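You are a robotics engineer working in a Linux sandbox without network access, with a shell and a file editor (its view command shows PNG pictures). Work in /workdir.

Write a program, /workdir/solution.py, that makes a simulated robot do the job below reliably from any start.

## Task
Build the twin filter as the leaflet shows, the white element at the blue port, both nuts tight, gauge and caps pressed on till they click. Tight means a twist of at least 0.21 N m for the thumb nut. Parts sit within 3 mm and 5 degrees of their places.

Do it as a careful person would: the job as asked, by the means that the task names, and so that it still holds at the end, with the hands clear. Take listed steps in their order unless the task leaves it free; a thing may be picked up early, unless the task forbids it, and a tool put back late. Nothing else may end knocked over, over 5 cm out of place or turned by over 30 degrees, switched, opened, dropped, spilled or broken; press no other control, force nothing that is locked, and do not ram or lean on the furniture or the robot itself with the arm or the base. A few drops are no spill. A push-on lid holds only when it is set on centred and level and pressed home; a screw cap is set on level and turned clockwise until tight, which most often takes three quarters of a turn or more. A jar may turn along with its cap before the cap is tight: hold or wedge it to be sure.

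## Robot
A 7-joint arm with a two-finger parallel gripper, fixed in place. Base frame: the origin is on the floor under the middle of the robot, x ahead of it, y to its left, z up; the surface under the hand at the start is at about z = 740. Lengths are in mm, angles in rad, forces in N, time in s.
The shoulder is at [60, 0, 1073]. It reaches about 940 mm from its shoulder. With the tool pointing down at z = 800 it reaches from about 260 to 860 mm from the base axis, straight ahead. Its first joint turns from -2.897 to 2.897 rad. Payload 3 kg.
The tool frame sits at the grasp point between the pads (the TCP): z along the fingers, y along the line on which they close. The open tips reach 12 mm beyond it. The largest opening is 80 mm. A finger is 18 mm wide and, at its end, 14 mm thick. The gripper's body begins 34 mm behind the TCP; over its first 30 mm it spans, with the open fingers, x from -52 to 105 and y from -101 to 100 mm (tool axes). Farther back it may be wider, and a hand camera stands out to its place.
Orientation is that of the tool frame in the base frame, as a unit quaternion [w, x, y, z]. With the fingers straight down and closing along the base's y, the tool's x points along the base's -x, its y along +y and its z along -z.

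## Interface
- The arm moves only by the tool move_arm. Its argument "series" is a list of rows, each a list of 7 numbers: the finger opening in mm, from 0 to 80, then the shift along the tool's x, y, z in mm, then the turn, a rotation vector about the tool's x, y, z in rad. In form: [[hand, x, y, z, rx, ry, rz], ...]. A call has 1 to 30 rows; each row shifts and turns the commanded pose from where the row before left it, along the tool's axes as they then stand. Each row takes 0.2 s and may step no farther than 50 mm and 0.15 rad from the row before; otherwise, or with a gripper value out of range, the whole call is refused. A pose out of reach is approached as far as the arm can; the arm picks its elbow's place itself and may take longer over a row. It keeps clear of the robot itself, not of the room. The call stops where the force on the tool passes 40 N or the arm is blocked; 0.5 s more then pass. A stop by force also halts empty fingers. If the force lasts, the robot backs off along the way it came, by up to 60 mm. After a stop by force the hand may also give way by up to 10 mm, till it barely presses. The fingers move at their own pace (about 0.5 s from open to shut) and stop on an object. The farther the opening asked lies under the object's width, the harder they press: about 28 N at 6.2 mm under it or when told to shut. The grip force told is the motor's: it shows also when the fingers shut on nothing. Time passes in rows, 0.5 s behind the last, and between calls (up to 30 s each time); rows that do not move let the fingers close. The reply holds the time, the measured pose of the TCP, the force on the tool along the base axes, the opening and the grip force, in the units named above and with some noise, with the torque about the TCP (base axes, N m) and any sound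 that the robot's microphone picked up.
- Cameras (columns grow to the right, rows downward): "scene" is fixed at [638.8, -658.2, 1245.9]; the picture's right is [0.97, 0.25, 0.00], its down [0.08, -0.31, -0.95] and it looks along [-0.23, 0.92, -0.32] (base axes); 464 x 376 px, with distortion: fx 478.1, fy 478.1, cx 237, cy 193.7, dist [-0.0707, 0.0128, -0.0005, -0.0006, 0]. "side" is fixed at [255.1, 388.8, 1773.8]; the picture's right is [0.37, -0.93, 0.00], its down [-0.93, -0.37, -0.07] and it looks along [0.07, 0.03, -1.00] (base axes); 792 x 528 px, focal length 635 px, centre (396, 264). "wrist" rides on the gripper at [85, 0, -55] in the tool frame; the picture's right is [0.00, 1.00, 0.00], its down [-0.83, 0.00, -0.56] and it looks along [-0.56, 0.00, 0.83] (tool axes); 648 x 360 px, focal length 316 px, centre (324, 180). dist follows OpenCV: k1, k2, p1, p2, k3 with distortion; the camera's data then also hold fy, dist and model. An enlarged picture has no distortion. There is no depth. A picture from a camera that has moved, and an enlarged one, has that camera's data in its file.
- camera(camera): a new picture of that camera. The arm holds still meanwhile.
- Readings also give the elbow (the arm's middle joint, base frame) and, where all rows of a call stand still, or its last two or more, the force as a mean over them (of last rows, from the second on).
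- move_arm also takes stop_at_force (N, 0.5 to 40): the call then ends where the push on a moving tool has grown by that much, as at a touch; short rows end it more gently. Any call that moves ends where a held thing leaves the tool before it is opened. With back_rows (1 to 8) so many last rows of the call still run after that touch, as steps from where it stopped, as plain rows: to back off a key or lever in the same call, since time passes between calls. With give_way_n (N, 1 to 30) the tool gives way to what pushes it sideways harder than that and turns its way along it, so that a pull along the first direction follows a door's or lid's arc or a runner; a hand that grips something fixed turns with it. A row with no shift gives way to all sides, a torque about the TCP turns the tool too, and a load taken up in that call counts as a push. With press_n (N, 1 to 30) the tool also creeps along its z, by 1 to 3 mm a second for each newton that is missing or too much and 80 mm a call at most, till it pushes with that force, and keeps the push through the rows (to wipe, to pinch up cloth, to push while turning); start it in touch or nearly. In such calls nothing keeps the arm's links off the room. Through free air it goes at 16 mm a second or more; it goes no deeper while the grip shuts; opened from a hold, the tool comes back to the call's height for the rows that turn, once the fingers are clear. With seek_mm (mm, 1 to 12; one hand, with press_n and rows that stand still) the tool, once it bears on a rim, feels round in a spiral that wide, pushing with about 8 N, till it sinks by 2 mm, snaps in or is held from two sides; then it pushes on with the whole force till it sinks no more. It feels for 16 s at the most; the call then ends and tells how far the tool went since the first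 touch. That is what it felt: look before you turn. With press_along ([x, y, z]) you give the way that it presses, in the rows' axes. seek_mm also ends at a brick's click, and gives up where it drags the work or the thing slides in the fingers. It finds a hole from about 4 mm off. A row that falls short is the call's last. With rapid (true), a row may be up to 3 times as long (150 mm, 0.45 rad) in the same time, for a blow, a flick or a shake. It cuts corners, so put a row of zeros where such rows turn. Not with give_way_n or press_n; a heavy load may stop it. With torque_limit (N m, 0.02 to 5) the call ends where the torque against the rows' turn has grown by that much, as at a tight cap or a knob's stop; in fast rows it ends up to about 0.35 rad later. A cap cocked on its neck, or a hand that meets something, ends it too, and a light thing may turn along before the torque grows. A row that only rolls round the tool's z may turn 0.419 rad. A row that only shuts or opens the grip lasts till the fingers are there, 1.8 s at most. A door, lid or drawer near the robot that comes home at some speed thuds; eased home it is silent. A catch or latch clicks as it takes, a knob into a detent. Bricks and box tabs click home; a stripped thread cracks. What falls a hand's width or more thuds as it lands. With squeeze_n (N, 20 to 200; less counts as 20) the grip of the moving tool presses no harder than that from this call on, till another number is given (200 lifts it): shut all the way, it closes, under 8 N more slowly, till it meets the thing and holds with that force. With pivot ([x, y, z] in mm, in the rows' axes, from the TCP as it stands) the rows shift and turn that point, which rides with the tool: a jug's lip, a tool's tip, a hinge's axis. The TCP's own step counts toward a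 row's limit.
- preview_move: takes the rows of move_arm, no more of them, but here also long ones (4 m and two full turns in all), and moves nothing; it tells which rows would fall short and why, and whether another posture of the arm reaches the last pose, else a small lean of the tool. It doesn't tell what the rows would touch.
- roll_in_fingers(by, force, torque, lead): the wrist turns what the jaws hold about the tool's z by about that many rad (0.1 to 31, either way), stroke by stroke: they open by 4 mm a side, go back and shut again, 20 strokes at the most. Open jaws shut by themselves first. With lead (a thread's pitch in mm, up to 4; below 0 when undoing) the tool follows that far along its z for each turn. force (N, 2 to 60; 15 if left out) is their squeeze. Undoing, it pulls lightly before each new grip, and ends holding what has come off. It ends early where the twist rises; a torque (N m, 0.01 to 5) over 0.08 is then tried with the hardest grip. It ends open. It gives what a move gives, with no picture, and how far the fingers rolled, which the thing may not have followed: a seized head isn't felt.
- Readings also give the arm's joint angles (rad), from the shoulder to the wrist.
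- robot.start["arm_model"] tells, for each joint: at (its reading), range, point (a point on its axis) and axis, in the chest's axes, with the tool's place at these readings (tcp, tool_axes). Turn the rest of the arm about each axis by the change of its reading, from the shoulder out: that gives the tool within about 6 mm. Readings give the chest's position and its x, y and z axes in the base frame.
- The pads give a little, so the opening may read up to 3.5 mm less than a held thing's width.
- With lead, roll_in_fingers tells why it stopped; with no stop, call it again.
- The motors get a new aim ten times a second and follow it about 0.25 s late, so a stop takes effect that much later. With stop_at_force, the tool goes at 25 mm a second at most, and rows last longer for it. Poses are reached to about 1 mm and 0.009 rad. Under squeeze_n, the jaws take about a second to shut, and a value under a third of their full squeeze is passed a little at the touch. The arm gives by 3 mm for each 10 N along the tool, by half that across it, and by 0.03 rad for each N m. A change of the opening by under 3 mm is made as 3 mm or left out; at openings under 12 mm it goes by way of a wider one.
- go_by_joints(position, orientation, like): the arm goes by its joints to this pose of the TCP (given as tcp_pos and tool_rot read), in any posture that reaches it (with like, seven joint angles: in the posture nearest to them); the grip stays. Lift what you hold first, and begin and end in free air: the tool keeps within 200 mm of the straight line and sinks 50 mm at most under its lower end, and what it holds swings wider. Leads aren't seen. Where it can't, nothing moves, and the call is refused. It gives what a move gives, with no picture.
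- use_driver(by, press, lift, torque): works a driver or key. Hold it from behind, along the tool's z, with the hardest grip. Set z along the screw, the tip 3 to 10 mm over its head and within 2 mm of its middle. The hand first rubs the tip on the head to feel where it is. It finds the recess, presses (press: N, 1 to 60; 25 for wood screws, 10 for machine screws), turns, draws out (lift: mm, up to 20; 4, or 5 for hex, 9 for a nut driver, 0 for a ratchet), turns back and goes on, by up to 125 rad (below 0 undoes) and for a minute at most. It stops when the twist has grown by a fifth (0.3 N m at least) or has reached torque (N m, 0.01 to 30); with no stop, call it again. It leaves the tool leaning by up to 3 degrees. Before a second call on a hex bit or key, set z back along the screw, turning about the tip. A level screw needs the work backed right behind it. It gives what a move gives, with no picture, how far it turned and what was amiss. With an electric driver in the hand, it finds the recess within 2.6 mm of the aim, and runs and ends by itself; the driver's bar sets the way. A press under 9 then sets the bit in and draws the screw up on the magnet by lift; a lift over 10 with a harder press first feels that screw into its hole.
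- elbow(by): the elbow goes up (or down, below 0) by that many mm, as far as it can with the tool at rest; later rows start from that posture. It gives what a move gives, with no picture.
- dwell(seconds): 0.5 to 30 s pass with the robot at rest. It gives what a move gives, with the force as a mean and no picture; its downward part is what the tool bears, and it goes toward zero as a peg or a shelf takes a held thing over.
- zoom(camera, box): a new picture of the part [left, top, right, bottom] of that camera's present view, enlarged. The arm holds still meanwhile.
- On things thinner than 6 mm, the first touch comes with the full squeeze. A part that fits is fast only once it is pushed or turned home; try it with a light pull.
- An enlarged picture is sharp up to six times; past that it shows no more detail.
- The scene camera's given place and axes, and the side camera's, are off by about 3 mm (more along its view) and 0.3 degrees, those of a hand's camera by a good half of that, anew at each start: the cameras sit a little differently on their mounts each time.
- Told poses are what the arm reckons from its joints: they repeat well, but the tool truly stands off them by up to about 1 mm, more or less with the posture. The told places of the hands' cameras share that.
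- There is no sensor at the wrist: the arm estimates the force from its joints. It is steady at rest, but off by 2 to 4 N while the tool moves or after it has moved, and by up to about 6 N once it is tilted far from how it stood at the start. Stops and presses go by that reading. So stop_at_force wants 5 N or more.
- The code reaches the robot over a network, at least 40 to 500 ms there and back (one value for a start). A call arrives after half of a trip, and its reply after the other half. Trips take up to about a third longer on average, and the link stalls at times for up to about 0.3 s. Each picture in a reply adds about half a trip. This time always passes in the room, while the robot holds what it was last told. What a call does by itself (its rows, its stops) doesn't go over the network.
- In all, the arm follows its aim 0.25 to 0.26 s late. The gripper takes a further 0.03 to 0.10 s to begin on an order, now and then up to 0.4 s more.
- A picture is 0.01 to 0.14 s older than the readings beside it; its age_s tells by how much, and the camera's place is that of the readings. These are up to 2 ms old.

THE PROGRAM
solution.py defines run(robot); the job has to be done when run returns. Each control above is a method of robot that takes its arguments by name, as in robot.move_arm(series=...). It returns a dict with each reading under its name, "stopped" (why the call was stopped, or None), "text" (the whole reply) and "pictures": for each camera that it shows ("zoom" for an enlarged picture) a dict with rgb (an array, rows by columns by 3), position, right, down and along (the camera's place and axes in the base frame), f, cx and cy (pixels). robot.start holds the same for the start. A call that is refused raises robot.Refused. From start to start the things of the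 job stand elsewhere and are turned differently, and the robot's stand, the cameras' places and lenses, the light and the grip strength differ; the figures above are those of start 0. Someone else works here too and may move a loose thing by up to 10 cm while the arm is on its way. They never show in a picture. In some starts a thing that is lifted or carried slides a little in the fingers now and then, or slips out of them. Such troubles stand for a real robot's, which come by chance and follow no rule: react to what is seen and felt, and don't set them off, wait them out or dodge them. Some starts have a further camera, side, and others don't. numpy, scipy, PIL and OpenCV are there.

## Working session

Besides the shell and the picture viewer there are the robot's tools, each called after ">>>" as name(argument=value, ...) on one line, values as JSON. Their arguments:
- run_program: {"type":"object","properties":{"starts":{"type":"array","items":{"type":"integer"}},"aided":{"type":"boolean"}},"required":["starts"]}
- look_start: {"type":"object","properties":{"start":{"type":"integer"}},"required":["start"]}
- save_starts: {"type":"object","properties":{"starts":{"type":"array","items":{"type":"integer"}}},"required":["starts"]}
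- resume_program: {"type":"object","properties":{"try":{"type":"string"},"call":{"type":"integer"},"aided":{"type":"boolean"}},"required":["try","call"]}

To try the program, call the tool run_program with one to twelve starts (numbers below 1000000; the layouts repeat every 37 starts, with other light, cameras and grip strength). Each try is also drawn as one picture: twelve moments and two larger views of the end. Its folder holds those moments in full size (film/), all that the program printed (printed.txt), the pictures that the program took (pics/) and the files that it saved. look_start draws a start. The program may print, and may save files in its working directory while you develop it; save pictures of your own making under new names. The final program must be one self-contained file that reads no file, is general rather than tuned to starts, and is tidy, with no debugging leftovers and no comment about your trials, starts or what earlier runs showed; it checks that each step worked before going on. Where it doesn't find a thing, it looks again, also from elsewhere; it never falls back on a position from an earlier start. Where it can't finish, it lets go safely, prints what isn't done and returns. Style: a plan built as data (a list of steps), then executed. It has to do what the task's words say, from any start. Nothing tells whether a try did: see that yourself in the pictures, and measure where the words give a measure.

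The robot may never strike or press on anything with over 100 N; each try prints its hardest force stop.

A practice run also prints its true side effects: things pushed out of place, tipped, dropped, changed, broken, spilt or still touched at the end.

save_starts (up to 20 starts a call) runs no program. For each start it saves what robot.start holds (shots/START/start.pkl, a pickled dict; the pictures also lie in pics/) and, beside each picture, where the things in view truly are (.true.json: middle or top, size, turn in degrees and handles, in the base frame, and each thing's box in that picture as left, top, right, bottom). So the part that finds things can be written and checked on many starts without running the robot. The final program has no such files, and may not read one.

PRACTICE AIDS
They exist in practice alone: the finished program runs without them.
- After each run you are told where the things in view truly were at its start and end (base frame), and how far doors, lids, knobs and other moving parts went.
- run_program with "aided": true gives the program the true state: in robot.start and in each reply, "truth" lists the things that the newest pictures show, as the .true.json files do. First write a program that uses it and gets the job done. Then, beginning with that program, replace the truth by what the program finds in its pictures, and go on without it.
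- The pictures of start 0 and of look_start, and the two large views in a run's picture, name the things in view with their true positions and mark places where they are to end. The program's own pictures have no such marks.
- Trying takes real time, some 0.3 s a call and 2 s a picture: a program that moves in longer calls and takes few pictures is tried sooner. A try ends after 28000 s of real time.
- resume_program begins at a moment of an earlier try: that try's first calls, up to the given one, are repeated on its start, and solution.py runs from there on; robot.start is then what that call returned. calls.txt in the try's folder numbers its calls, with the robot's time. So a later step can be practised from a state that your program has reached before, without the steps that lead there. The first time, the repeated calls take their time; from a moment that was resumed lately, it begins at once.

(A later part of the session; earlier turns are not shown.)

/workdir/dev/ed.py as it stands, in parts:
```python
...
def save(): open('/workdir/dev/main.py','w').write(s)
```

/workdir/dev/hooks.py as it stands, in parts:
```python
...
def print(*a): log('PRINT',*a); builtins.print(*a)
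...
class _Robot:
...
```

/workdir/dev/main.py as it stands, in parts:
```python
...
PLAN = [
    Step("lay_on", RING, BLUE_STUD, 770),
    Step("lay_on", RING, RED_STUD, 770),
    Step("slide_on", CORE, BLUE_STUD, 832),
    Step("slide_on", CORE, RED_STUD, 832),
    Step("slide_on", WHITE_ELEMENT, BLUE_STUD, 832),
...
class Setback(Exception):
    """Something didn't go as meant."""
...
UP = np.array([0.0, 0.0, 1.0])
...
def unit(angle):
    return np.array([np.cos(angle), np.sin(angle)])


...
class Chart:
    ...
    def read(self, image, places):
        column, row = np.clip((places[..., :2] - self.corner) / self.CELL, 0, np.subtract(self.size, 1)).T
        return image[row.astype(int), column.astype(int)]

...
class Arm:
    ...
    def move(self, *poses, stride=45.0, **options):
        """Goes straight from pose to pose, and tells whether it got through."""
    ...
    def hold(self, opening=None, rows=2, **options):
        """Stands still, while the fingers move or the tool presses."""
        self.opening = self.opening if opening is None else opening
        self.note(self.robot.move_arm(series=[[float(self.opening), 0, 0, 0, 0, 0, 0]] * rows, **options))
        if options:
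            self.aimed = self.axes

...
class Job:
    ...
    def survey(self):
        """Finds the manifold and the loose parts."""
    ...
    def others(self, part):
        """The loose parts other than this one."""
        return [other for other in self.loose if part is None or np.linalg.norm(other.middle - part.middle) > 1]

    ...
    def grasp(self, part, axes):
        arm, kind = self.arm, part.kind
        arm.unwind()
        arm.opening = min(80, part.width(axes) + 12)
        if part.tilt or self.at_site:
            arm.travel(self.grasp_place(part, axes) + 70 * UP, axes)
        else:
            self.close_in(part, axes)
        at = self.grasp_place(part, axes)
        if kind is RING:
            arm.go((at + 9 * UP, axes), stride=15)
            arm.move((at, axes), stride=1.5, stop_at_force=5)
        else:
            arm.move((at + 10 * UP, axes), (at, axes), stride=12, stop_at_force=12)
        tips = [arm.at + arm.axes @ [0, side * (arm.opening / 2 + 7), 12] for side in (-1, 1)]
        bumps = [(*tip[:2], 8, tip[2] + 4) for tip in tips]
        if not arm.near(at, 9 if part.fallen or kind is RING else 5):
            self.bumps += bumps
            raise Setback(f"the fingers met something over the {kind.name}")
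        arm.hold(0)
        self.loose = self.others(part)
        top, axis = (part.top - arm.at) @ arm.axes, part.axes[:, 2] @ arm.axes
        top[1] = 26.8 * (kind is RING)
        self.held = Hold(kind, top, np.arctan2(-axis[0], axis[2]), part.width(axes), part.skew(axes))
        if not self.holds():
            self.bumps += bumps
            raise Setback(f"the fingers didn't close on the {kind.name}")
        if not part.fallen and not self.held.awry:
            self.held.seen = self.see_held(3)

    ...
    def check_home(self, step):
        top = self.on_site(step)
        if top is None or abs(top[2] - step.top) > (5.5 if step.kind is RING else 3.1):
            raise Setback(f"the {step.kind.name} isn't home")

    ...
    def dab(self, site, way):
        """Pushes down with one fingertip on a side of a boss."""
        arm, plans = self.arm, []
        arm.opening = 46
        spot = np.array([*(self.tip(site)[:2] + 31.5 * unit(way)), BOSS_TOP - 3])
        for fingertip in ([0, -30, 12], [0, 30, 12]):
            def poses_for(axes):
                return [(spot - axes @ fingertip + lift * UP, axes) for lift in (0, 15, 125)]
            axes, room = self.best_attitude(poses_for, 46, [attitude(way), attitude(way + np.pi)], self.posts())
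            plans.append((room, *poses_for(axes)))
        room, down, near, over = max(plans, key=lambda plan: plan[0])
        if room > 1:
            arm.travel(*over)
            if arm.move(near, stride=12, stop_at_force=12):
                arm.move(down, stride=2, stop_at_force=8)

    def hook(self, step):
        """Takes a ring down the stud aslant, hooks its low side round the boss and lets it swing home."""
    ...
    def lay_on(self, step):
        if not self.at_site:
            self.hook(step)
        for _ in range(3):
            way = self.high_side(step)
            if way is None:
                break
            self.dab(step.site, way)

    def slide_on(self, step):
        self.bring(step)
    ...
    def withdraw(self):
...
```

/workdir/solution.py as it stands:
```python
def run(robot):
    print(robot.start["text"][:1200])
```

View /tmp/a.png

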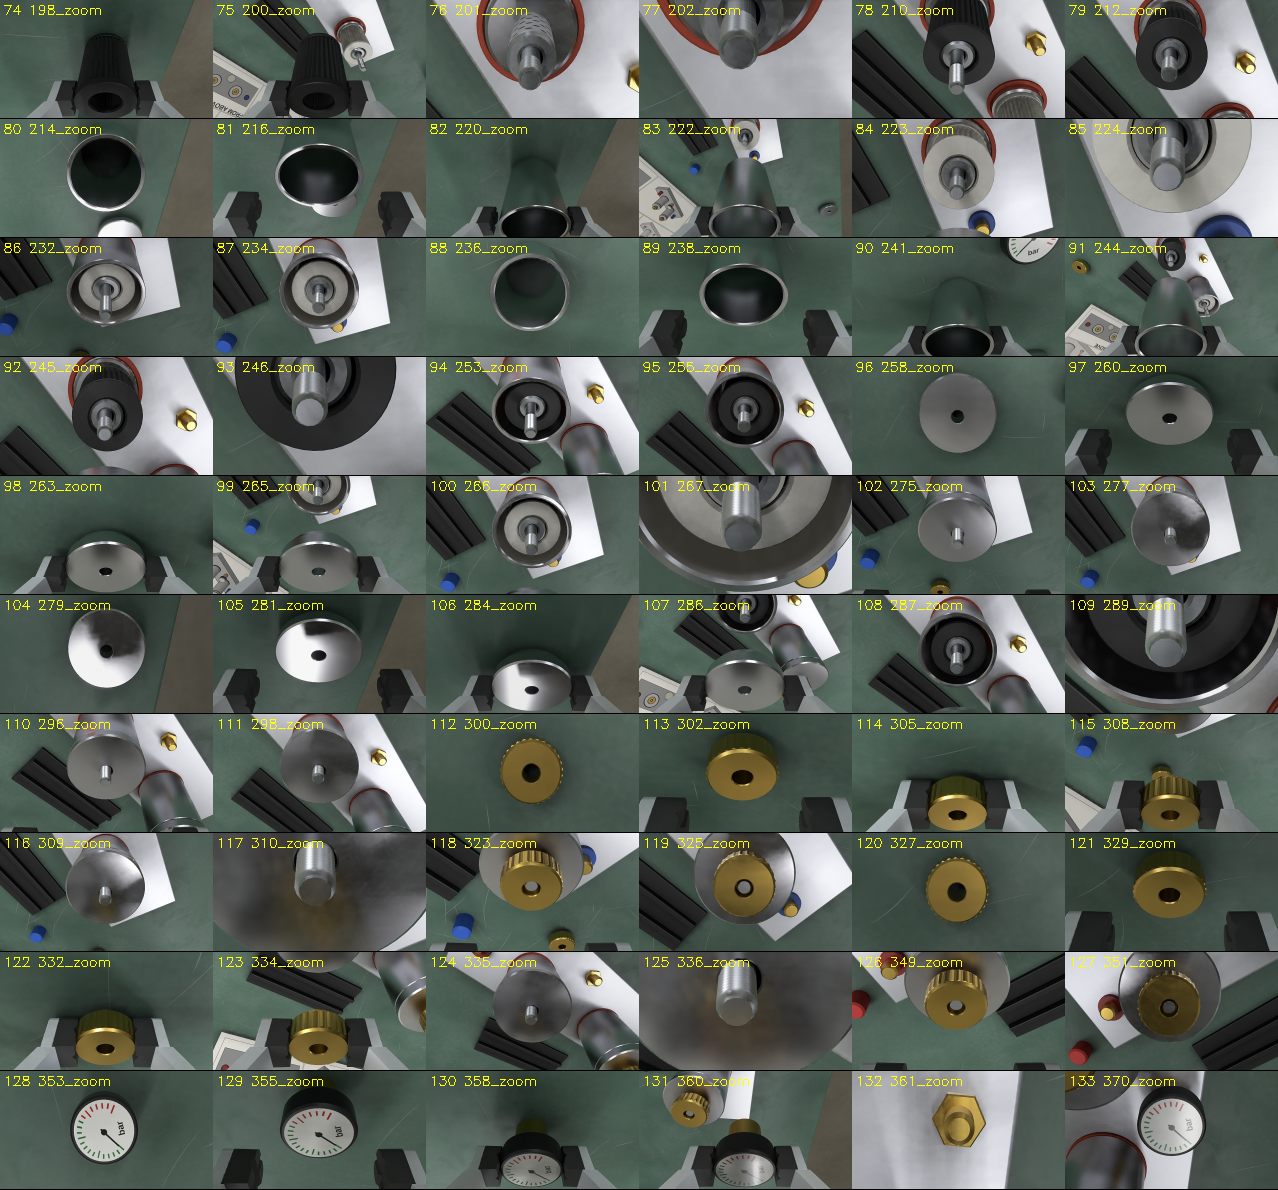

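>>> resume_program(try="036_start4101", call=61)

```text
start 4101: the program ran to its end; ended at 108 s after 0 calls; force stops 0; side effects: tf seal0 is still touched; picture: runs/044_start4101/film.png
truly, at the start (base frame, mm): filter manifold middle [266.0, 363.0, 802.0], turned -52.0 degrees; seal ring middle [342.0, 470.0, 755.0], turned -48.0 degrees; support core middle [113.0, 677.0, 767.0], turned 107.0 degrees; white filter element middle [462.0, 103.0, 767.0], turned -26.0 degrees; polished tube middle [-26.0, 528.0, 775.0], turned -9.0 degrees; tube lid middle [-113.0, 577.0, 748.0], turned -142.0 degrees; seal ring middle [395.0, 412.0, 755.0], turned -48.0 degrees; support core middle [492.0, 271.0, 767.0], turned 76.0 degrees; black filter element middle [46.0, 447.0, 767.0], turned -17.0 degrees; polished tube middle [655.0, 160.0, 775.0], turned 44.0 degrees; tube lid middle [610.0, 372.0, 748.0], turned -118.0 degrees; thumb nut middle [223.0, 593.0, 749.0], turned -157.0 degrees; blue port cap middle [333.0, 556.0, 751.0], turned -121.0 degrees; thumb nut middle [516.0, 382.0, 749.0], turned 14.0 degrees; red port cap middle [412.0, 237.0, 751.0], turned 32.0 degrees; pressure gauge middle [570.0, 129.0, 756.0], turned 166.0 degrees
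truly, at the end (base frame, mm): filter manifold middle [266.0, 363.0, 802.0], turned -52.0 degrees; seal ring middle [239.0, 416.0, 778.0], turned -105.0 degrees; support core middle [113.0, 677.0, 767.0], turned 107.0 degrees; white filter element middle [462.0, 103.0, 767.0], turned -26.0 degrees; polished tube middle [-26.0, 528.0, 775.0], turned -9.0 degrees; tube lid middle [-113.0, 577.0, 748.0], turned -142.0 degrees; seal ring middle [394.0, 413.0, 755.0], turned -48.0 degrees; support core middle [492.0, 271.0, 767.0], turned 76.0 degrees; black filter element middle [46.0, 447.0, 767.0], turned -17.0 degrees; polished tube middle [655.0, 160.0, 775.0], turned 44.0 degrees; tube lid middle [610.0, 372.0, 748.0], turned -118.0 degrees; thumb nut middle [223.0, 593.0, 749.0], turned -157.0 degrees; blue port cap middle [333.0, 556.0, 751.0], turned -121.0 degrees; thumb nut middle [516.0, 382.0, 749.0], turned 14.0 degrees; red port cap middle [412.0, 237.0, 751.0], turned 32.0 degrees; pressure gauge middle [570.0, 129.0, 756.0], turned 166.0 degrees
t: 107.6
tcp_pos: [282.6, 429.3, 793.4]
tool_rot: [0.002, 0.976, -0.216, 0.0]
wrist_force: [0.5, -0.6, 1.1]
ft_torque: [-0.05, 0.16, 0.08]
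finger_gap: 46.2
grasp_force: 0.0
joint angles: [0.878, 0.384, 0.183, 2.428, -0.208, 0.346, -1.464]
elbow: [171.9, 159.2, 1336.0]
joints allow a turn about the tool's z of: [4.363, -2.793]
chest position: [0.1, -0.0, 1073.2]
chest axes: [[1.0, 0.0, 0.0], [0.0, 1.0, 0.0], [0.0, 0.0, 1.0]]
stopped in row 7: the force on the tool changed by as much as was asked; the commanded pose now lies on the row's line, as far along as the tool got
```

```bash
cd /workdir; ls *.png dev/*.png 2>/dev/null | head; ls runs | head -8; ls runs/001*/pics runs/002*/pics 2>/dev/null | grep png | head -40; grep -h -A4 "HIGH [0-9]" runs/02*/log.txt runs/03*/log.txt | grep -E "HIGH|stop_at_force': 8" | cut -c1-170 | head -40
```

```text
002_start0
003_start0
004_start0
005_start0
006_start0
006_start5
007_start0
008_start0
  83.5   HIGH 4.68 truth d [-2.35  2.13] z [765.0, 781.0] tilt 10
  86.2   HIGH 4.68 truth d [-2.35  2.13] z [765.0, 781.0] tilt 10
  89.3   HIGH 4.68 truth d [-2.35  2.13] z [765.0, 781.0] tilt 10
 117.7   HIGH 5.46 truth d [-2.16  1.05] z [764.0, 781.0] tilt 10
 130.5    #84 move {'stop_at_force': 8} [553.8  67.6 789.6] F [0.9, -0.4, 2.9] gap 0.0 stopped in row 8: the force on the tool changed by 
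  98.8   HIGH 4.68 truth d [-0.84  3.41] z [764.0, 783.0] tilt 12
 103.3   HIGH 4.68 truth d [-0.84  3.41] z [764.0, 783.0] tilt 12
 107.6   HIGH 4.68 truth d [-0.84  3.41] z [764.0, 783.0] tilt 12
 121.7   HIGH 5.07 truth d [-3.86  0.75] z [764.0, 784.0] tilt 12
 134.8    #86 move {'stop_at_force': 8} [548.9  61.7 791.4] F [0.5, -1.0, 2.2] gap 0.0 stopped in row 8: the force on the tool changed by 
 112.2   HIGH 5.07 truth d [-2.99 -0.18] z [764.0, 783.0] tilt 11
 122.0    #83 move {'stop_at_force': 8} [313.4 423.6 790.1] F [0.2, 0.5, 1.5] gap 46.2 stopped in row 7: the force on the tool changed by 
 129.3   HIGH 3.9000000000000004 truth d [0.64 3.42] z [764.0, 783.0] tilt 12
 145.4    #88 move {'stop_at_force': 8} [225.9 409.  791.7] F [-0.3, 1.7, -0.6] gap 46.3 stopped in row 8: the force on the tool changed by 
 123.0   HIGH 5.46 truth d [-3.55  1.06] z [764.0, 784.0] tilt 12
 133.5    #86 move {'stop_at_force': 8} [578.   77.7 790.6] F [-0.3, -0.1, 1.5] gap 46.4 stopped in row 8: the force on the tool changed by 
 162.0   HIGH 0.0 truth d [-1.85  1.02] z [765.0, 781.0] tilt 11
 173.5    #95 move {'stop_at_force': 8} [436.1 376.4 788. ] F [0.0, 0.8, 1.2] gap 46.3 stopped in row 8: the force on the tool changed by 
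 152.2   HIGH 3.9000000000000004 truth d [1.32 0.42] z [764.0, 783.0] tilt 11
 165.9    #90 move {'stop_at_force': 8} [369.2 281.8 788.8] F [-0.1, -1.3, 1.5] gap 45.9 stopped in row 8: the force on the tool changed by 
 106.5   HIGH 2.73 truth d [ 1.95 -0.68] z [764.0, 782.0] tilt 10
 119.7    #60 move {'stop_at_force': 8} [367.  419.8 789.6] F [0.0, 0.0, 1.5] gap 45.8 stopped in row 7: the force on the tool changed by 
```

```bash
cd /workdir; cat dev/t_cock.py; for f in $(grep -l "HIGH [0-9]" runs/02*/log.txt runs/03*/log.txt); do echo "== $f"; grep -E "HIGH|SITE seal|SITE tube|PRINT" $f | cut -c1-130 | head -14; done | head -130
```

```text
# test harness: hooks the rings badly
_aim=Job.aim; _rng=None
def _bad_aim(s,step,lean,top):
    global _rng
    if _rng is None: _rng=np.random.default_rng(int(s.manifold[0]*1000))
    place,yaw=_aim(s,step,lean,top); d=_rng.uniform(0,1),_rng.uniform(-4.2,-3.5); log('OFF',d)
    return place+d[0]*unit(yaw)+d[1]*unit(yaw+np.pi/2),yaw
Job.aim=_bad_aim
PLAN=PLAN[:2]; cv2.setNumThreads(1)
def print(*a):
    log('PRINT',*a)
    builtins.print(a[0][:70])
== runs/024_start1/log.txt
  83.5   HIGH 4.68 truth d [-2.35  2.13] z [765.0, 781.0] tilt 10
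  86.2   HIGH 4.68 truth d [-2.35  2.13] z [765.0, 781.0] tilt 10
  89.3   HIGH 4.68 truth d [-2.35  2.13] z [765.0, 781.0] tilt 10
  91.9   SITE seal ring 0.0 truth d [-2.35  2.13] z [765.0, 781.0] tilt 10
 116.9   HIGH None truth d [-1.33  0.93] z [766.0, 770.0] tilt 0
 119.7   SITE seal ring 0.9 truth d [-1.33  0.93] z [766.0, 770.0] tilt 0
== runs/024_start5/log.txt
  87.1   HIGH None truth d [-0.81  1.15] z [766.0, 770.0] tilt 0
  90.5   SITE seal ring 0.6 truth d [-0.81  1.15] z [766.0, 770.0] tilt 0
 117.7   HIGH 5.46 truth d [-2.16  1.05] z [764.0, 781.0] tilt 10
 135.1   HIGH None truth d [-2.16  0.05] z [766.0, 770.0] tilt 0
 138.3   SITE seal ring 2.2 truth d [-2.16  0.05] z [766.0, 770.0] tilt 0
== runs/025_start38/log.txt
  98.8   HIGH 4.68 truth d [-0.84  3.41] z [764.0, 783.0] tilt 12
 103.3   HIGH 4.68 truth d [-0.84  3.41] z [764.0, 783.0] tilt 12
 107.6   HIGH 4.68 truth d [-0.84  3.41] z [764.0, 783.0] tilt 12
 111.6   SITE seal ring -0.4 truth d [-0.84  3.41] z [764.0, 783.0] tilt 12
 142.5   HIGH None truth d [-0.77  1.6 ] z [766.0, 770.0] tilt 0
 146.4   SITE seal ring 3.0 truth d [-0.77  1.6 ] z [766.0, 770.0] tilt 0
== runs/025_start5/log.txt
  89.8   HIGH None truth d [-0.74 -0.84] z [766.0, 770.0] tilt 0
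  93.1   SITE seal ring 0.9 truth d [-0.74 -0.84] z [766.0, 770.0] tilt 0
 121.7   HIGH 5.07 truth d [-3.86  0.75] z [764.0, 784.0] tilt 12
 139.0   HIGH None truth d [-2.86  0.75] z [766.0, 770.0] tilt 0
 142.0   SITE seal ring 2.1 truth d [-2.86  0.75] z [766.0, 770.0] tilt 0
== runs/026_start19/log.txt
  82.5   HIGH None truth d [-1.12 -1.63] z [766.0, 770.0] tilt 0
  85.4   SITE seal ring 1.0 truth d [-1.12 -1.63] z [766.0, 770.0] tilt 0
 112.2   HIGH 5.07 truth d [-2.99 -0.18] z [764.0, 783.0] tilt 11
 125.5   HIGH None truth d [-1.99 -1.18] z [766.0, 770.0] tilt 0
 128.7   SITE seal ring 0.9 truth d [-1.99 -1.18] z [766.0, 770.0] tilt 0
== runs/026_start38/log.txt
  94.3   HIGH None truth d [0.2  1.44] z [766.0, 770.0] tilt 0
  98.5   SITE seal ring 1.6 truth d [0.2  1.44] z [766.0, 770.0] tilt 0
 129.3   HIGH 3.9000000000000004 truth d [0.64 3.42] z [764.0, 783.0] tilt 12
 150.0   HIGH None truth d [-0.36  1.42] z [766.0, 770.0] tilt 0
 154.0   SITE seal ring 1.8 truth d [-0.36  1.42] z [766.0, 770.0] tilt 0
== runs/026_start5/log.txt
  90.8   HIGH None truth d [-2.   -1.83] z [766.0, 770.0] tilt 0
  93.9   SITE seal ring 1.8 truth d [-2.   -1.83] z [766.0, 770.0] tilt 0
 123.0   HIGH 5.46 truth d [-3.55  1.06] z [764.0, 784.0] tilt 12
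 137.1   HIGH None truth d [-1.55 -0.94] z [766.0, 770.0] tilt 0
 140.5   SITE seal ring 1.8 truth d [-1.55 -0.94] z [766.0, 770.0] tilt 0
== runs/028_start90/log.txt
  73.0 PRINT Setback: T.
 162.0   HIGH 0.0 truth d [-1.85  1.02] z [765.0, 781.0] tilt 11
 177.3   HIGH None truth d [-0.85  0.02] z [766.0, 770.0] tilt 0
 180.7   SITE seal ring 0.1 truth d [-0.85  0.02] z [766.0, 770.0] tilt 0
 196.0 PRINT Setback: T.
 262.8 PRINT Setback: the fingers met something over the seal ring.
 324.6 PRINT Setback: the fingers met something over the seal ring.
 391.6 PRINT Setback: the fingers met something over the seal ring.
 464.6 PRINT Setback: the fingers met something over the seal ring.
 528.3 PRINT Setback: the fingers met something over the seal ring.
 597.8 PRINT Setback: the fingers met something over the seal ring.
== runs/031_start26/log.txt
 115.6   HIGH None truth d [ 1.19 -0.27] z [766.0, 770.0] tilt 0
 119.9   SITE seal ring 2.4 truth d [ 1.19 -0.27] z [766.0, 770.0] tilt 0
 152.2   HIGH 3.9000000000000004 truth d [1.32 0.42] z [764.0, 783.0] tilt 11
 170.7   HIGH None truth d [ 0.32 -0.58] z [766.0, 770.0] tilt 0
 174.9   SITE seal ring 0.6 truth d [ 0.32 -0.58] z [766.0, 770.0] tilt 0
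 327.8   SITE tube 0.0 truth d [ 0.69 -0.37] z [770.0, 840.0] tilt 0
 360.6   SITE tube -0.2 truth d [-0.88 -0.58] z [770.0, 840.0] tilt 0
 428.1 PRINT Setback: the lid has moved.
 520.2 PRINT Setback: the arm didn't get through (stopped in row 4: the held thing left the tool; the commanded pose is now the me
== runs/034_start87/log.txt
 106.5   HIGH 2.73 truth d [ 1.95 -0.68] z [764.0, 782.0] tilt 10
 123.9   HIGH None truth d [-0.05 -0.68] z [766.0, 770.0] tilt 0
 123.9 PRINT Setback: T.
 131.6   SITE seal ring 0.9 truth d [-0.05 -0.68] z [766.0, 770.0] tilt 0
 136.4   HIGH None truth d [-0.05 -0.68] z [766.0, 770.0] tilt 0
 141.5   SITE seal ring 0.9 truth d [-0.05 -0.68] z [766.0, 770.0] tilt 0
 173.4   HIGH None truth d [ 0.1  -1.12] z [766.0, 770.0] tilt 0
 173.4 PRINT Setback: T.
 181.0   SITE seal ring 1.7 truth d [ 0.1  -1.12] z [766.0, 770.0] tilt 0
 185.9   HIGH None truth d [ 0.1  -1.12] z [766.0, 770.0] tilt 0
 190.8   SITE seal ring 1.9 truth d [ 0.1  -1.12] z [766.0, 770.0] tilt 0
 215.6 PRINT Setback: T.
 301.3 PRINT Setback: T.
 356.6 PRINT Setback: T.
```

```bash
cd /workdir/dev; cat ed.py; python - <<'E'
s=open('main.py').read()
def rep(a,b):
    global s
    assert s.count(a)==1,(s.count(a),a); s=s.replace(a,b)
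rep('''        """Pushes down with one fingertip on a side of a boss."""
''','''        """Pushes down with one fingertip on a side of a boss, and wipes outward over its edge."""
''')
rep('''        for fingertip in ([0, -30, 12], [0, 30, 12]):
            def poses_for(axes):
                return [(spot - axes @ fingertip + lift * UP, axes) for lift in (0, 15, 125)]
''','''        wipe = np.array([*(4 * unit(way)), -2])
        for fingertip in ([0, -30, 12], [0, 30, 12]):
            def poses_for(axes):
                return [(spot - axes @ fingertip + lift * UP, axes) for lift in (0, 15, 125)]
''')
rep('''                arm.move(down, stride=2, stop_at_force=8)
''','''                arm.move(down, stride=2, stop_at_force=8)
                arm.move((arm.at + wipe, arm.aimed), stride=1.5, stop_at_force=14)
''')
rep('''            if way is None:
                break
            self.dab(step.site, way)
''','''            if way is None:
                return
            self.dab(step.site, way)
        raise Setback("the seal ring has caught on its boss")
''')
rep('''        arm.hold(0)
        self.loose = self.others(part)
''','''        arm.hold(0)
        if arm.stopped:       # a jolt at the first touch halts the fingers
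            arm.hold(0)
        self.loose = self.others(part)
''')
open('main.py','w').write(s)
E
cat > t_caught.py <<'E'
# test harness: resumes with the first ring caught on its boss
def run(robot):
    r=robot.move_arm(series=[[13,0,0,0,0,0,0]])
    r['pictures']=robot.camera(camera='wrist')['pictures']; r['arm_model']={'point':[[60,0,0]]}
    R=_Robot(robot); R.start=r
    job=Job(R); _S['job']=job; job.done=[PLAN[0]]; job.survey(); job.done=[]; job.at_site=True
    try: job.lay_on(PLAN[0]); job.check_home(PLAN[0])
    except Setback as e: print(e)
    job.withdraw()
E
cat main.py hooks.py t_caught.py > ../solution.py
```

```text
s=open('/workdir/dev/main.py').read()
def rep(a,b):
    global s
    assert s.count(a)==1,(s.count(a),a); s=s.replace(a,b)
def between(a,b,new):
    global s
    assert s.count(a)==1,(s.count(a),a); i=s.index(a); j=s.index(b,i); s=s[:i]+new+s[j:]
def save(): open('/workdir/dev/main.py','w').write(s)
```

>>> resume_program(try="036_start4101", call=58, aided=true)

```text
start 4101: the program ran to its end; ended at 195 s after 62 calls; force stops 0; side effects: none; picture: runs/045_start4101/film.png
truly, at the start (base frame, mm): filter manifold middle [266.0, 363.0, 802.0], turned -52.0 degrees; seal ring middle [342.0, 470.0, 755.0], turned -48.0 degrees; support core middle [113.0, 677.0, 767.0], turned 107.0 degrees; white filter element middle [462.0, 103.0, 767.0], turned -26.0 degrees; polished tube middle [-26.0, 528.0, 775.0], turned -9.0 degrees; tube lid middle [-113.0, 577.0, 748.0], turned -142.0 degrees; seal ring middle [395.0, 412.0, 755.0], turned -48.0 degrees; support core middle [492.0, 271.0, 767.0], turned 76.0 degrees; black filter element middle [46.0, 447.0, 767.0], turned -17.0 degrees; polished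 tube middle [655.0, 160.0, 775.0], turned 44.0 degrees; tube lid middle [610.0, 372.0, 748.0], turned -118.0 degrees; thumb nut middle [223.0, 593.0, 749.0], turned -157.0 degrees; blue port cap middle [333.0, 556.0, 751.0], turned -121.0 degrees; thumb nut middle [516.0, 382.0, 749.0], turned 14.0 degrees; red port cap middle [412.0, 237.0, 751.0], turned 32.0 degrees; pressure gauge middle [570.0, 129.0, 756.0], turned 166.0 degrees
truly, at the end (base frame, mm): filter manifold middle [266.0, 363.0, 802.0], turned -52.0 degrees; seal ring middle [241.0, 414.0, 768.0], turned -103.0 degrees; support core middle [113.0, 677.0, 767.0], turned 107.0 degrees; white filter element middle [462.0, 103.0, 767.0], turned -26.0 degrees; polished tube middle [-26.0, 528.0, 775.0], turned -9.0 degrees; tube lid middle [-113.0, 577.0, 748.0], turned -142.0 degrees; seal ring middle [394.0, 413.0, 755.0], turned -48.0 degrees; support core middle [492.0, 271.0, 767.0], turned 76.0 degrees; black filter element middle [46.0, 447.0, 767.0], turned -17.0 degrees; polished tube middle [655.0, 160.0, 775.0], turned 44.0 degrees; tube lid middle [610.0, 372.0, 748.0], turned -118.0 degrees; thumb nut middle [223.0, 593.0, 749.0], turned -157.0 degrees; blue port cap middle [333.0, 556.0, 751.0], turned -121.0 degrees; thumb nut middle [516.0, 382.0, 749.0], turned 14.0 degrees; red port cap middle [412.0, 237.0, 751.0], turned 32.0 degrees; pressure gauge middle [570.0, 129.0, 756.0], turned 166.0 degrees
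```

```bash
cd /workdir; d=$(ls -d runs/*_start4101 | tail -1); echo $d; cut -c1-190 $d/log.txt | tail -30
```

```text
runs/045_start4101
 143.5 cal [263.05 365.65   5.38] -> [265.53 363.56   5.37] [-0.91  0.79  2.4   0.17  0.1  -0.32] truth d [ 0.47 -0.56] z [740.0, 863.0] tilt 0
 143.5 survey cpu 31.9 14 []
 170.8    fit high_side (27, 2) d [-1.6  1.1  0. ] tilt 0.000 share 0.74
 170.8   HIGH 5.8500000000000005 truth d [-3.38  1.58] z [764.0, 784.0] tilt 13
 170.8   att r/twist/lean [482.74  -1.53   0.  ] room 6.9
 170.8   att r/twist/lean [482.74   1.62   0.  ] room 6.9
 182.6    #46 move {'stop_at_force': 12} [281.9 428.4 800.8] F [0.8, 1.3, 0.1] gap 46.2  
 184.7    #47 move {'stop_at_force': 8} [282.6 427.7 793.3] F [1.2, 1.4, 0.4] gap 46.2 stopped in row 7: the force on the tool changed by 
 185.9    #48 move {'stop_at_force': 14} [286.4 426.4 791.3] F [1.2, 0.7, 0.5] gap 46.2  
 189.8    fit high_side (27, 2) d [-1.6  0.5  0. ] tilt 0.000 share 0.84
 189.8   HIGH None truth d [-0.38 -0.42] z [766.0, 770.0] tilt 0
 192.8    fit on_site (27, 2) d [-1.2  0.3 -2.9] tilt 0.000 share 0.84
 192.8   SITE seal ring 1.1 truth d [-0.38 -0.42] z [766.0, 770.0] tilt 0
 194.2    #59 move  [218.1 425.2 915. ] F [1.6, -0.3, -0.3] gap 54.2  
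```

```bash
cd /workdir/dev; python - <<'E'
from ed import *
import ed
rep('''                return [(spot - axes @ fingertip + lift * UP, axes) for lift in (0, 15, 125)]
''','''                return [(spot - axes @ fingertip + shift, axes) for shift in (0, 15 * UP, 125 * UP, wipe)]
''')
rep('''        room, down, near, over = max(plans''','''        room, down, near, over, _ = max(plans''')
save()
E
sed -n '/def dab/,/def hook/p' main.py; cat main.py hooks.py t_cock.py > ../solution.py
```

```text
    def dab(self, site, way):
        """Pushes down with one fingertip on a side of a boss, and wipes outward over its edge."""
        arm, plans = self.arm, []
        arm.opening = 46
        spot = np.array([*(self.tip(site)[:2] + 31.5 * unit(way)), BOSS_TOP - 3])
        wipe = np.array([*(4 * unit(way)), -2])
        for fingertip in ([0, -30, 12], [0, 30, 12]):
            def poses_for(axes):
                return [(spot - axes @ fingertip + shift, axes) for shift in (0, 15 * UP, 125 * UP, wipe)]
            axes, room = self.best_attitude(poses_for, 46, [attitude(way), attitude(way + np.pi)], self.posts())
            plans.append((room, *poses_for(axes)))
        room, down, near, over, _ = max(plans, key=lambda plan: plan[0])
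        if room > 1:
            arm.travel(*over)
            if arm.move(near, stride=12, stop_at_force=12):
                arm.move(down, stride=2, stop_at_force=8)
                arm.move((arm.at + wipe, arm.aimed), stride=1.5, stop_at_force=14)

    def hook(self, step):
```

>>> run_program(starts=[1,5,19,26,31,36], aided=true)

```text
start 1: the program ran to its end; ended at 132 s after 91 calls; force stops 0; side effects: none; picture: runs/046_start1/film.png
truly, at the start (base frame, mm): filter manifold middle [284.0, 460.0, 802.0], turned 174.0 degrees; seal ring middle [404.0, 646.0, 755.0], turned -64.0 degrees; support core middle [231.0, 659.0, 767.0], turned 110.0 degrees; white filter element middle [453.0, 367.0, 767.0], turned 122.0 degrees; polished tube middle [37.0, 780.0, 775.0], turned -127.0 degrees; tube lid middle [94.0, 595.0, 748.0], turned -169.0 degrees; seal ring middle [438.0, 576.0, 755.0], turned -64.0 degrees; support core middle [623.0, 234.0, 767.0], turned 161.0 degrees; black filter element middle [123.0, 716.0, 767.0], turned -100.0 degrees; polished tube middle [504.0, 288.0, 775.0], turned -65.0 degrees; tube lid middle [375.0, 249.0, 748.0], turned 118.0 degrees; thumb nut middle [196.0, 747.0, 749.0], turned 116.0 degrees; blue port cap middle [358.0, 713.0, 751.0], turned 47.0 degrees; thumb nut middle [553.0, 376.0, 749.0], turned 113.0 degrees; red port cap middle [545.0, 521.0, 751.0], turned 98.0 degrees; pressure gauge middle [632.0, 357.0, 756.0], turned 162.0 degrees
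truly, at the end (base frame, mm): filter manifold middle [284.0, 460.0, 802.0], turned 174.0 degrees; seal ring middle [228.0, 454.0, 768.0], turned -101.0 degrees; support core middle [231.0, 659.0, 767.0], turned 110.0 degrees; white filter element middle [453.0, 367.0, 767.0], turned 122.0 degrees; polished tube middle [37.0, 780.0, 775.0], turned -127.0 degrees; tube lid middle [94.0, 595.0, 748.0], turned -169.0 degrees; seal ring middle [338.0, 443.0, 768.0], turned -59.0 degrees; support core middle [623.0, 234.0, 767.0], turned 161.0 degrees; black filter element middle [123.0, 716.0, 767.0], turned -100.0 degrees; polished tube middle [504.0, 288.0, 775.0], turned -65.0 degrees; tube lid middle [375.0, 249.0, 748.0], turned 118.0 degrees; thumb nut middle [196.0, 747.0, 749.0], turned 116.0 degrees; blue port cap middle [358.0, 713.0, 751.0], turned 47.0 degrees; thumb nut middle [553.0, 376.0, 749.0], turned 113.0 degrees; red port cap middle [545.0, 521.0, 751.0], turned 98.0 degrees; pressure gauge middle [632.0, 357.0, 756.0], turned 162.0 degrees

start 5: the program ran to its end; ended at 177 s after 108 calls; force stops 0; side effects: none; picture: runs/046_start5/film.png
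truly, at the start (base frame, mm): filter manifold middle [524.0, 137.0, 802.0], turned -91.0 degrees; seal ring middle [664.0, 131.0, 755.0], turned -107.0 degrees; support core middle [406.0, 221.0, 767.0], turned 2.0 degrees; white filter element middle [595.0, -117.0, 767.0], turned 120.0 degrees; polished tube middle [713.0, 330.0, 775.0], turned 18.0 degrees; tube lid middle [496.0, 477.0, 748.0], turned -12.0 degrees; seal ring middle [640.0, 56.0, 755.0], turned -107.0 degrees; support core middle [467.0, -79.0, 767.0], turned 36.0 degrees; black filter element middle [481.0, 341.0, 767.0], turned -32.0 degrees; polished tube middle [698.0, -325.0, 775.0], turned 119.0 degrees; tube lid middle [409.0, -203.0, 748.0], turned 41.0 degrees; thumb nut middle [630.0, 308.0, 749.0], turned -116.0 degrees; blue port cap middle [648.0, 227.0, 751.0], turned -1.0 degrees; thumb nut middle [755.0, -124.0, 749.0], turned 49.0 degrees; red port cap middle [636.0, -30.0, 751.0], turned 132.0 degrees; pressure gauge middle [512.0, -253.0, 756.0], turned 105.0 degrees
truly, at the end (base frame, mm): filter manifold middle [522.0, 135.0, 802.0], turned -91.0 degrees; seal ring middle [534.0, 190.0, 768.0], turned -142.0 degrees; support core middle [406.0, 221.0, 767.0], turned 2.0 degrees; white filter element middle [595.0, -117.0, 767.0], turned 120.0 degrees; polished tube middle [713.0, 330.0, 775.0], turned 18.0 degrees; tube lid middle [496.0, 477.0, 748.0], turned -12.0 degrees; seal ring middle [533.0, 80.0, 768.0], turned 169.0 degrees; support core middle [467.0, -79.0, 767.0], turned 36.0 degrees; black filter element middle [481.0, 341.0, 767.0], turned -32.0 degrees; polished tube middle [698.0, -325.0, 775.0], turned 119.0 degrees; tube lid middle [409.0, -203.0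, 748.0], turned 41.0 degrees; thumb nut middle [630.0, 308.0, 749.0], turned -116.0 degrees; blue port cap middle [648.0, 227.0, 751.0], turned -1.0 degrees; thumb nut middle [755.0, -124.0, 749.0], turned 49.0 degrees; red port cap middle [636.0, -30.0, 751.0], turned 132.0 degrees; pressure gauge middle [512.0, -253.0, 756.0], turned 105.0 degrees

start 19: the program ran to its end; ended at 151 s after 96 calls; force stops 0; side effects: none; picture: runs/046_start19/film.png
truly, at the start (base frame, mm): filter manifold middle [300.0, 392.0, 802.0], turned 105.0 degrees; seal ring middle [406.0, 533.0, 755.0], turned -30.0 degrees; support core middle [284.0, 617.0, 767.0], turned 46.0 degrees; white filter element middle [509.0, 236.0, 767.0], turned -153.0 degrees; polished tube middle [65.0, 772.0, 775.0], turned -136.0 degrees; tube lid middle [3.0, 581.0, 748.0], turned 7.0 degrees; seal ring middle [473.0, 494.0, 755.0], turned -30.0 degrees; support core middle [539.0, 98.0, 767.0], turned -114.0 degrees; black filter element middle [139.0, 594.0, 767.0], turned 41.0 degrees; polished tube middle [440.0, 178.0, 775.0], turned 60.0 degrees; tube lid middle [625.0, 138.0, 748.0], turned -68.0 degrees; thumb nut middle [225.0, 667.0, 749.0], turned 39.0 degrees; blue port cap middle [379.0, 639.0, 751.0], turned 151.0 degrees; thumb nut middle [555.0, 379.0, 749.0], turned 126.0 degrees; red port cap middle [508.0, 337.0, 751.0], turned -74.0 degrees; pressure gauge middle [649.0, 323.0, 756.0], turned 78.0 degrees
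truly, at the end (base frame, mm): filter manifold middle [298.0, 392.0, 802.0], turned 104.0 degrees; seal ring middle [273.0, 442.0, 768.0], turned -24.0 degrees; support core middle [284.0, 617.0, 767.0], turned 46.0 degrees; white filter element middle [509.0, 236.0, 767.0], turned -153.0 degrees; polished tube middle [65.0, 772.0, 775.0], turned -136.0 degrees; tube lid middle [3.0, 581.0, 748.0], turned 7.0 degrees; seal ring middle [300.0, 336.0, 768.0], turned -14.0 degrees; support core middle [539.0, 98.0, 767.0], turned -114.0 degrees; black filter element middle [139.0, 594.0, 767.0], turned 41.0 degrees; polished tube middle [440.0, 178.0, 775.0], turned 60.0 degrees; tube lid middle [625.0, 138.0, 748.0], turned -68.0 degrees; thumb nut middle [225.0, 667.0, 749.0], turned 39.0 degrees; blue port cap middle [379.0, 639.0, 751.0], turned 151.0 degrees; thumb nut middle [555.0, 379.0, 749.0], turned 126.0 degrees; red port cap middle [508.0, 337.0, 751.0], turned -74.0 degrees; pressure gauge middle [649.0, 323.0, 756.0], turned 78.0 degrees

start 26: the program ran to its end; ended at 189 s after 103 calls; force stops 0; side effects: none; picture: runs/046_start26/film.png
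truly, at the start (base frame, mm): filter manifold middle [326.0, 358.0, 802.0], turned -48.0 degrees; seal ring middle [373.0, 487.0, 755.0], turned -30.0 degrees; support core middle [139.0, 485.0, 767.0], turned 39.0 degrees; white filter element middle [466.0, 216.0, 767.0], turned -43.0 degrees; polished tube middle [106.0, 730.0, 775.0], turned 142.0 degrees; tube lid middle [50.0, 499.0, 748.0], turned 159.0 degrees; seal ring middle [440.0, 448.0, 755.0], turned -30.0 degrees; support core middle [535.0, 377.0, 767.0], turned -77.0 degrees; black filter element middle [233.0, 550.0, 767.0], turned -16.0 degrees; polished tube middle [717.0, 84.0, 775.0], turned 48.0 degrees; tube lid middle [450.0, 110.0, 748.0], turned -32.0 degrees; thumb nut middle [269.0, 601.0, 749.0], turned 118.0 degrees; blue port cap middle [511.0, 479.0, 751.0], turned 36.0 degrees; thumb nut middle [727.0, 267.0, 749.0], turned 85.0 degrees; red port cap middle [570.0, 339.0, 751.0], turned 167.0 degrees; pressure gauge middle [539.0, 169.0, 756.0], turned -98.0 degrees
truly, at the end (base frame, mm): filter manifold middle [323.0, 357.0, 802.0], turned -48.0 degrees; seal ring middle [295.0, 406.0, 768.0], turned -101.0 degrees; support core middle [139.0, 485.0, 767.0], turned 39.0 degrees; white filter element middle [466.0, 216.0, 767.0], turned -43.0 degrees; polished tube middle [106.0, 730.0, 775.0], turned 142.0 degrees; tube lid middle [50.0, 499.0, 748.0], turned 159.0 degrees; seal ring middle [369.0, 324.0, 768.0], turned -14.0 degrees; support core middle [535.0, 377.0, 767.0], turned -77.0 degrees; black filter element middle [233.0, 550.0, 767.0], turned -16.0 degrees; polished tube middle [717.0, 84.0, 775.0], turned 48.0 degrees; tube lid middle [450.0, 110.0, 748.0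], turned -32.0 degrees; thumb nut middle [269.0, 601.0, 749.0], turned 118.0 degrees; blue port cap middle [511.0, 479.0, 751.0], turned 36.0 degrees; thumb nut middle [727.0, 267.0, 749.0], turned 85.0 degrees; red port cap middle [570.0, 339.0, 751.0], turned 167.0 degrees; pressure gauge middle [539.0, 169.0, 756.0], turned -98.0 degrees

start 31: the program ran to its end; ended at 172 s after 108 calls; force stops 0; side effects: none; picture: runs/046_start31/film.png
truly, at the start (base frame, mm): filter manifold middle [266.0, 363.0, 802.0], turned -52.0 degrees; seal ring middle [342.0, 470.0, 755.0], turned -48.0 degrees; support core middle [113.0, 677.0, 767.0], turned 107.0 degrees; white filter element middle [462.0, 103.0, 767.0], turned -26.0 degrees; polished tube middle [-26.0, 528.0, 775.0], turned -9.0 degrees; tube lid middle [-113.0, 577.0, 748.0], turned -142.0 degrees; seal ring middle [395.0, 412.0, 755.0], turned -48.0 degrees; support core middle [492.0, 271.0, 767.0], turned 76.0 degrees; black filter element middle [46.0, 447.0, 767.0], turned -17.0 degrees; polished tube middle [655.0, 160.0, 775.0], turned 44.0 degrees; tube lid middle [610.0, 372.0, 748.0], turned -118.0 degrees; thumb nut middle [223.0, 593.0, 749.0], turned -157.0 degrees; blue port cap middle [333.0, 556.0, 751.0], turned -121.0 degrees; thumb nut middle [516.0, 382.0, 749.0], turned 14.0 degrees; red port cap middle [412.0, 237.0, 751.0], turned 32.0 degrees; pressure gauge middle [570.0, 129.0, 756.0], turned 166.0 degrees
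truly, at the end (base frame, mm): filter manifold middle [264.0, 361.0, 802.0], turned -52.0 degrees; seal ring middle [239.0, 412.0, 768.0], turned -103.0 degrees; support core middle [113.0, 677.0, 767.0], turned 107.0 degrees; white filter element middle [462.0, 103.0, 767.0], turned -26.0 degrees; polished tube middle [-26.0, 528.0, 775.0], turned -9.0 degrees; tube lid middle [-113.0, 577.0, 748.0], turned -142.0 degrees; seal ring middle [307.0, 325.0, 768.0], turned -151.0 degrees; support core middle [492.0, 271.0, 767.0], turned 76.0 degrees; black filter element middle [46.0, 447.0, 767.0], turned -17.0 degrees; polished tube middle [655.0, 160.0, 775.0], turned 44.0 degrees; tube lid middle [610.0, 372.0, 748.0], turned -118.0 degrees; thumb nut middle [223.0, 593.0, 749.0], turned -157.0 degrees; blue port cap middle [333.0, 556.0, 751.0], turned -121.0 degrees; thumb nut middle [516.0, 382.0, 749.0], turned 14.0 degrees; red port cap middle [412.0, 237.0, 751.0], turned 32.0 degrees; pressure gauge middle [570.0, 129.0, 756.0], turned 166.0 degrees

start 36: the program ran to its end; ended at 292 s after 136 calls; force stops 0; side effects: none; picture: runs/046_start36/film.png
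truly, at the start (base frame, mm): filter manifold middle [303.0, -345.0, 802.0], turned -139.0 degrees; seal ring middle [485.0, -455.0, 755.0], turned -146.0 degrees; support core middle [488.0, -289.0, 767.0], turned 149.0 degrees; white filter element middle [217.0, -571.0, 767.0], turned -27.0 degrees; polished tube middle [543.0, -91.0, 775.0], turned 1.0 degrees; tube lid middle [623.0, -286.0, 748.0], turned -23.0 degrees; seal ring middle [420.0, -498.0, 755.0], turned -146.0 degrees; support core middle [106.0, -532.0, 767.0], turned 93.0 degrees; black filter element middle [390.0, -125.0, 767.0], turned -150.0 degrees; polished tube middle [173.0, -300.0, 775.0], turned 62.0 degrees; tube lid middle [311.0, -708.0, 748.0], turned 119.0 degrees; thumb nut middle [461.0, -196.0, 749.0], turned 88.0 degrees; blue port cap middle [539.0, -310.0, 751.0], turned -109.0 degrees; thumb nut middle [288.0, -616.0, 749.0], turned 1.0 degrees; red port cap middle [310.0, -550.0, 751.0], turned 2.0 degrees; pressure gauge middle [145.0, -643.0, 756.0], turned -95.0 degrees
truly, at the end (base frame, mm): filter manifold middle [304.0, -345.0, 802.0], turned -138.0 degrees; seal ring middle [271.0, -390.0, 768.0], turned -133.0 degrees; support core middle [488.0, -289.0, 767.0], turned 149.0 degrees; white filter element middle [217.0, -571.0, 767.0], turned -27.0 degrees; polished tube middle [543.0, -91.0, 775.0], turned 1.0 degrees; tube lid middle [623.0, -286.0, 748.0], turned -23.0 degrees; seal ring middle [353.0, -317.0, 768.0], turned -129.0 degrees; support core middle [106.0, -532.0, 767.0], turned 93.0 degrees; black filter element middle [390.0, -125.0, 767.0], turned -150.0 degrees; polished tube middle [173.0, -300.0, 775.0], turned 62.0 degrees; tube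 lid middle [311.0, -708.0, 748.0], turned 119.0 degrees; thumb nut middle [461.0, -196.0, 749.0], turned 88.0 degrees; blue port cap middle [539.0, -310.0, 751.0], turned -109.0 degrees; thumb nut middle [288.0, -616.0, 749.0], turned 1.0 degrees; red port cap middle [310.0, -550.0, 751.0], turned 2.0 degrees; pressure gauge middle [145.0, -643.0, 756.0], turned -95.0 degrees
Setback: the arm didn't get through (stopped in row 12: the held thing
```

```bash
cd /workdir; for f in runs/046*/log.txt; do echo "== $f"; grep -E "HIGH|PRINT|force': 14|Traceback" $f | cut -c1-130 | head -14; done
```

```text
== runs/046_start1/log.txt
  97.4   HIGH None truth d [-0.39  1.21] z [766.0, 770.0] tilt 0
 126.8   HIGH None truth d [-0.77  1.17] z [766.0, 770.0] tilt 0
== runs/046_start19/log.txt
  98.5   HIGH None truth d [-2.19 -1.79] z [766.0, 770.0] tilt 0
 129.8   HIGH 5.07 truth d [-1.78  0.99] z [764.0, 784.0] tilt 12
 141.2    #84 move {'stop_at_force': 14} [314.2 420.2 788.7] F [-0.2, -0.2, 1.4] gap 46.2  
 145.1   HIGH None truth d [-0.78 -1.01] z [766.0, 770.0] tilt 0
== runs/046_start26/log.txt
 125.0   HIGH None truth d [-0.8  -1.09] z [766.0, 770.0] tilt 0
 162.2   HIGH 5.46 truth d [-4.07  1.39] z [763.0, 785.0] tilt 13
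 176.2    #91 move {'stop_at_force': 14} [416.8 320.4 789.8] F [0.4, 0.3, -0.4] gap 46.2  
 181.0   HIGH None truth d [-2.07 -1.61] z [766.0, 770.0] tilt 0
== runs/046_start31/log.txt
  99.2   HIGH 0.78 truth d [-2.34 -2.17] z [764.0, 783.0] tilt 11
 111.2    #62 move {'stop_at_force': 14} [287.4 417.7 783.6] F [-0.6, 1.0, 0.0] gap 46.4  
 115.2   HIGH None truth d [-1.34 -1.17] z [766.0, 770.0] tilt 0
 148.0   HIGH 0.0 truth d [-3.5  -2.16] z [764.0, 784.0] tilt 12
 161.4    #96 move {'stop_at_force': 14} [343.2 357.1 788.3] F [-0.8, 2.1, 0.1] gap 46.4  
 165.5   HIGH None truth d [-1.5  -2.16] z [766.0, 770.0] tilt 0
== runs/046_start36/log.txt
 125.9   HIGH 3.12 truth d [3.08 1.48] z [764.0, 784.0] tilt 12
 139.1    #63 move {'stop_at_force': 14} [ 316.5 -348.3  788.6] F [-0.8, 1.6, -0.9] gap 46.4  
 144.5   HIGH None truth d [1.08 1.48] z [766.0, 770.0] tilt 0
 167.0 PRINT Setback: the arm didn't get through (stopped in row 12: the held thing left the tool; the commanded pose is now the m
 281.4   HIGH None truth d [ 1.42 -0.5 ] z [766.0, 770.0] tilt 0
== runs/046_start5/log.txt
 100.6   HIGH 0.0 truth d [-1.86 -0.99] z [764.0, 781.0] tilt 10
 114.0    #62 move {'stop_at_force': 14} [572.9 220.6 783.9] F [-1.7, 0.0, 0.9] gap 46.4  
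 118.2   HIGH None truth d [-1.86  0.01] z [766.0, 770.0] tilt 0
 154.1   HIGH 5.46 truth d [-2.25  1.2 ] z [764.0, 783.0] tilt 11
 167.6    #96 move {'stop_at_force': 14} [580.5  74.4 785.7] F [0.0, 0.4, 0.9] gap 46.4  
 171.3   HIGH None truth d [-1.25  0.2 ] z [766.0, 770.0] tilt 0
```

```bash
cd /workdir; cp dev/main.py solution.py; cp dev/main.py dev/main_v047.py; python -m py_compile solution.py && echo ok; awk 'length>120' solution.py | wc -l; grep -n -i "truth\|open(\|pickle\|aided" solution.py
```

```text
ok
0
```

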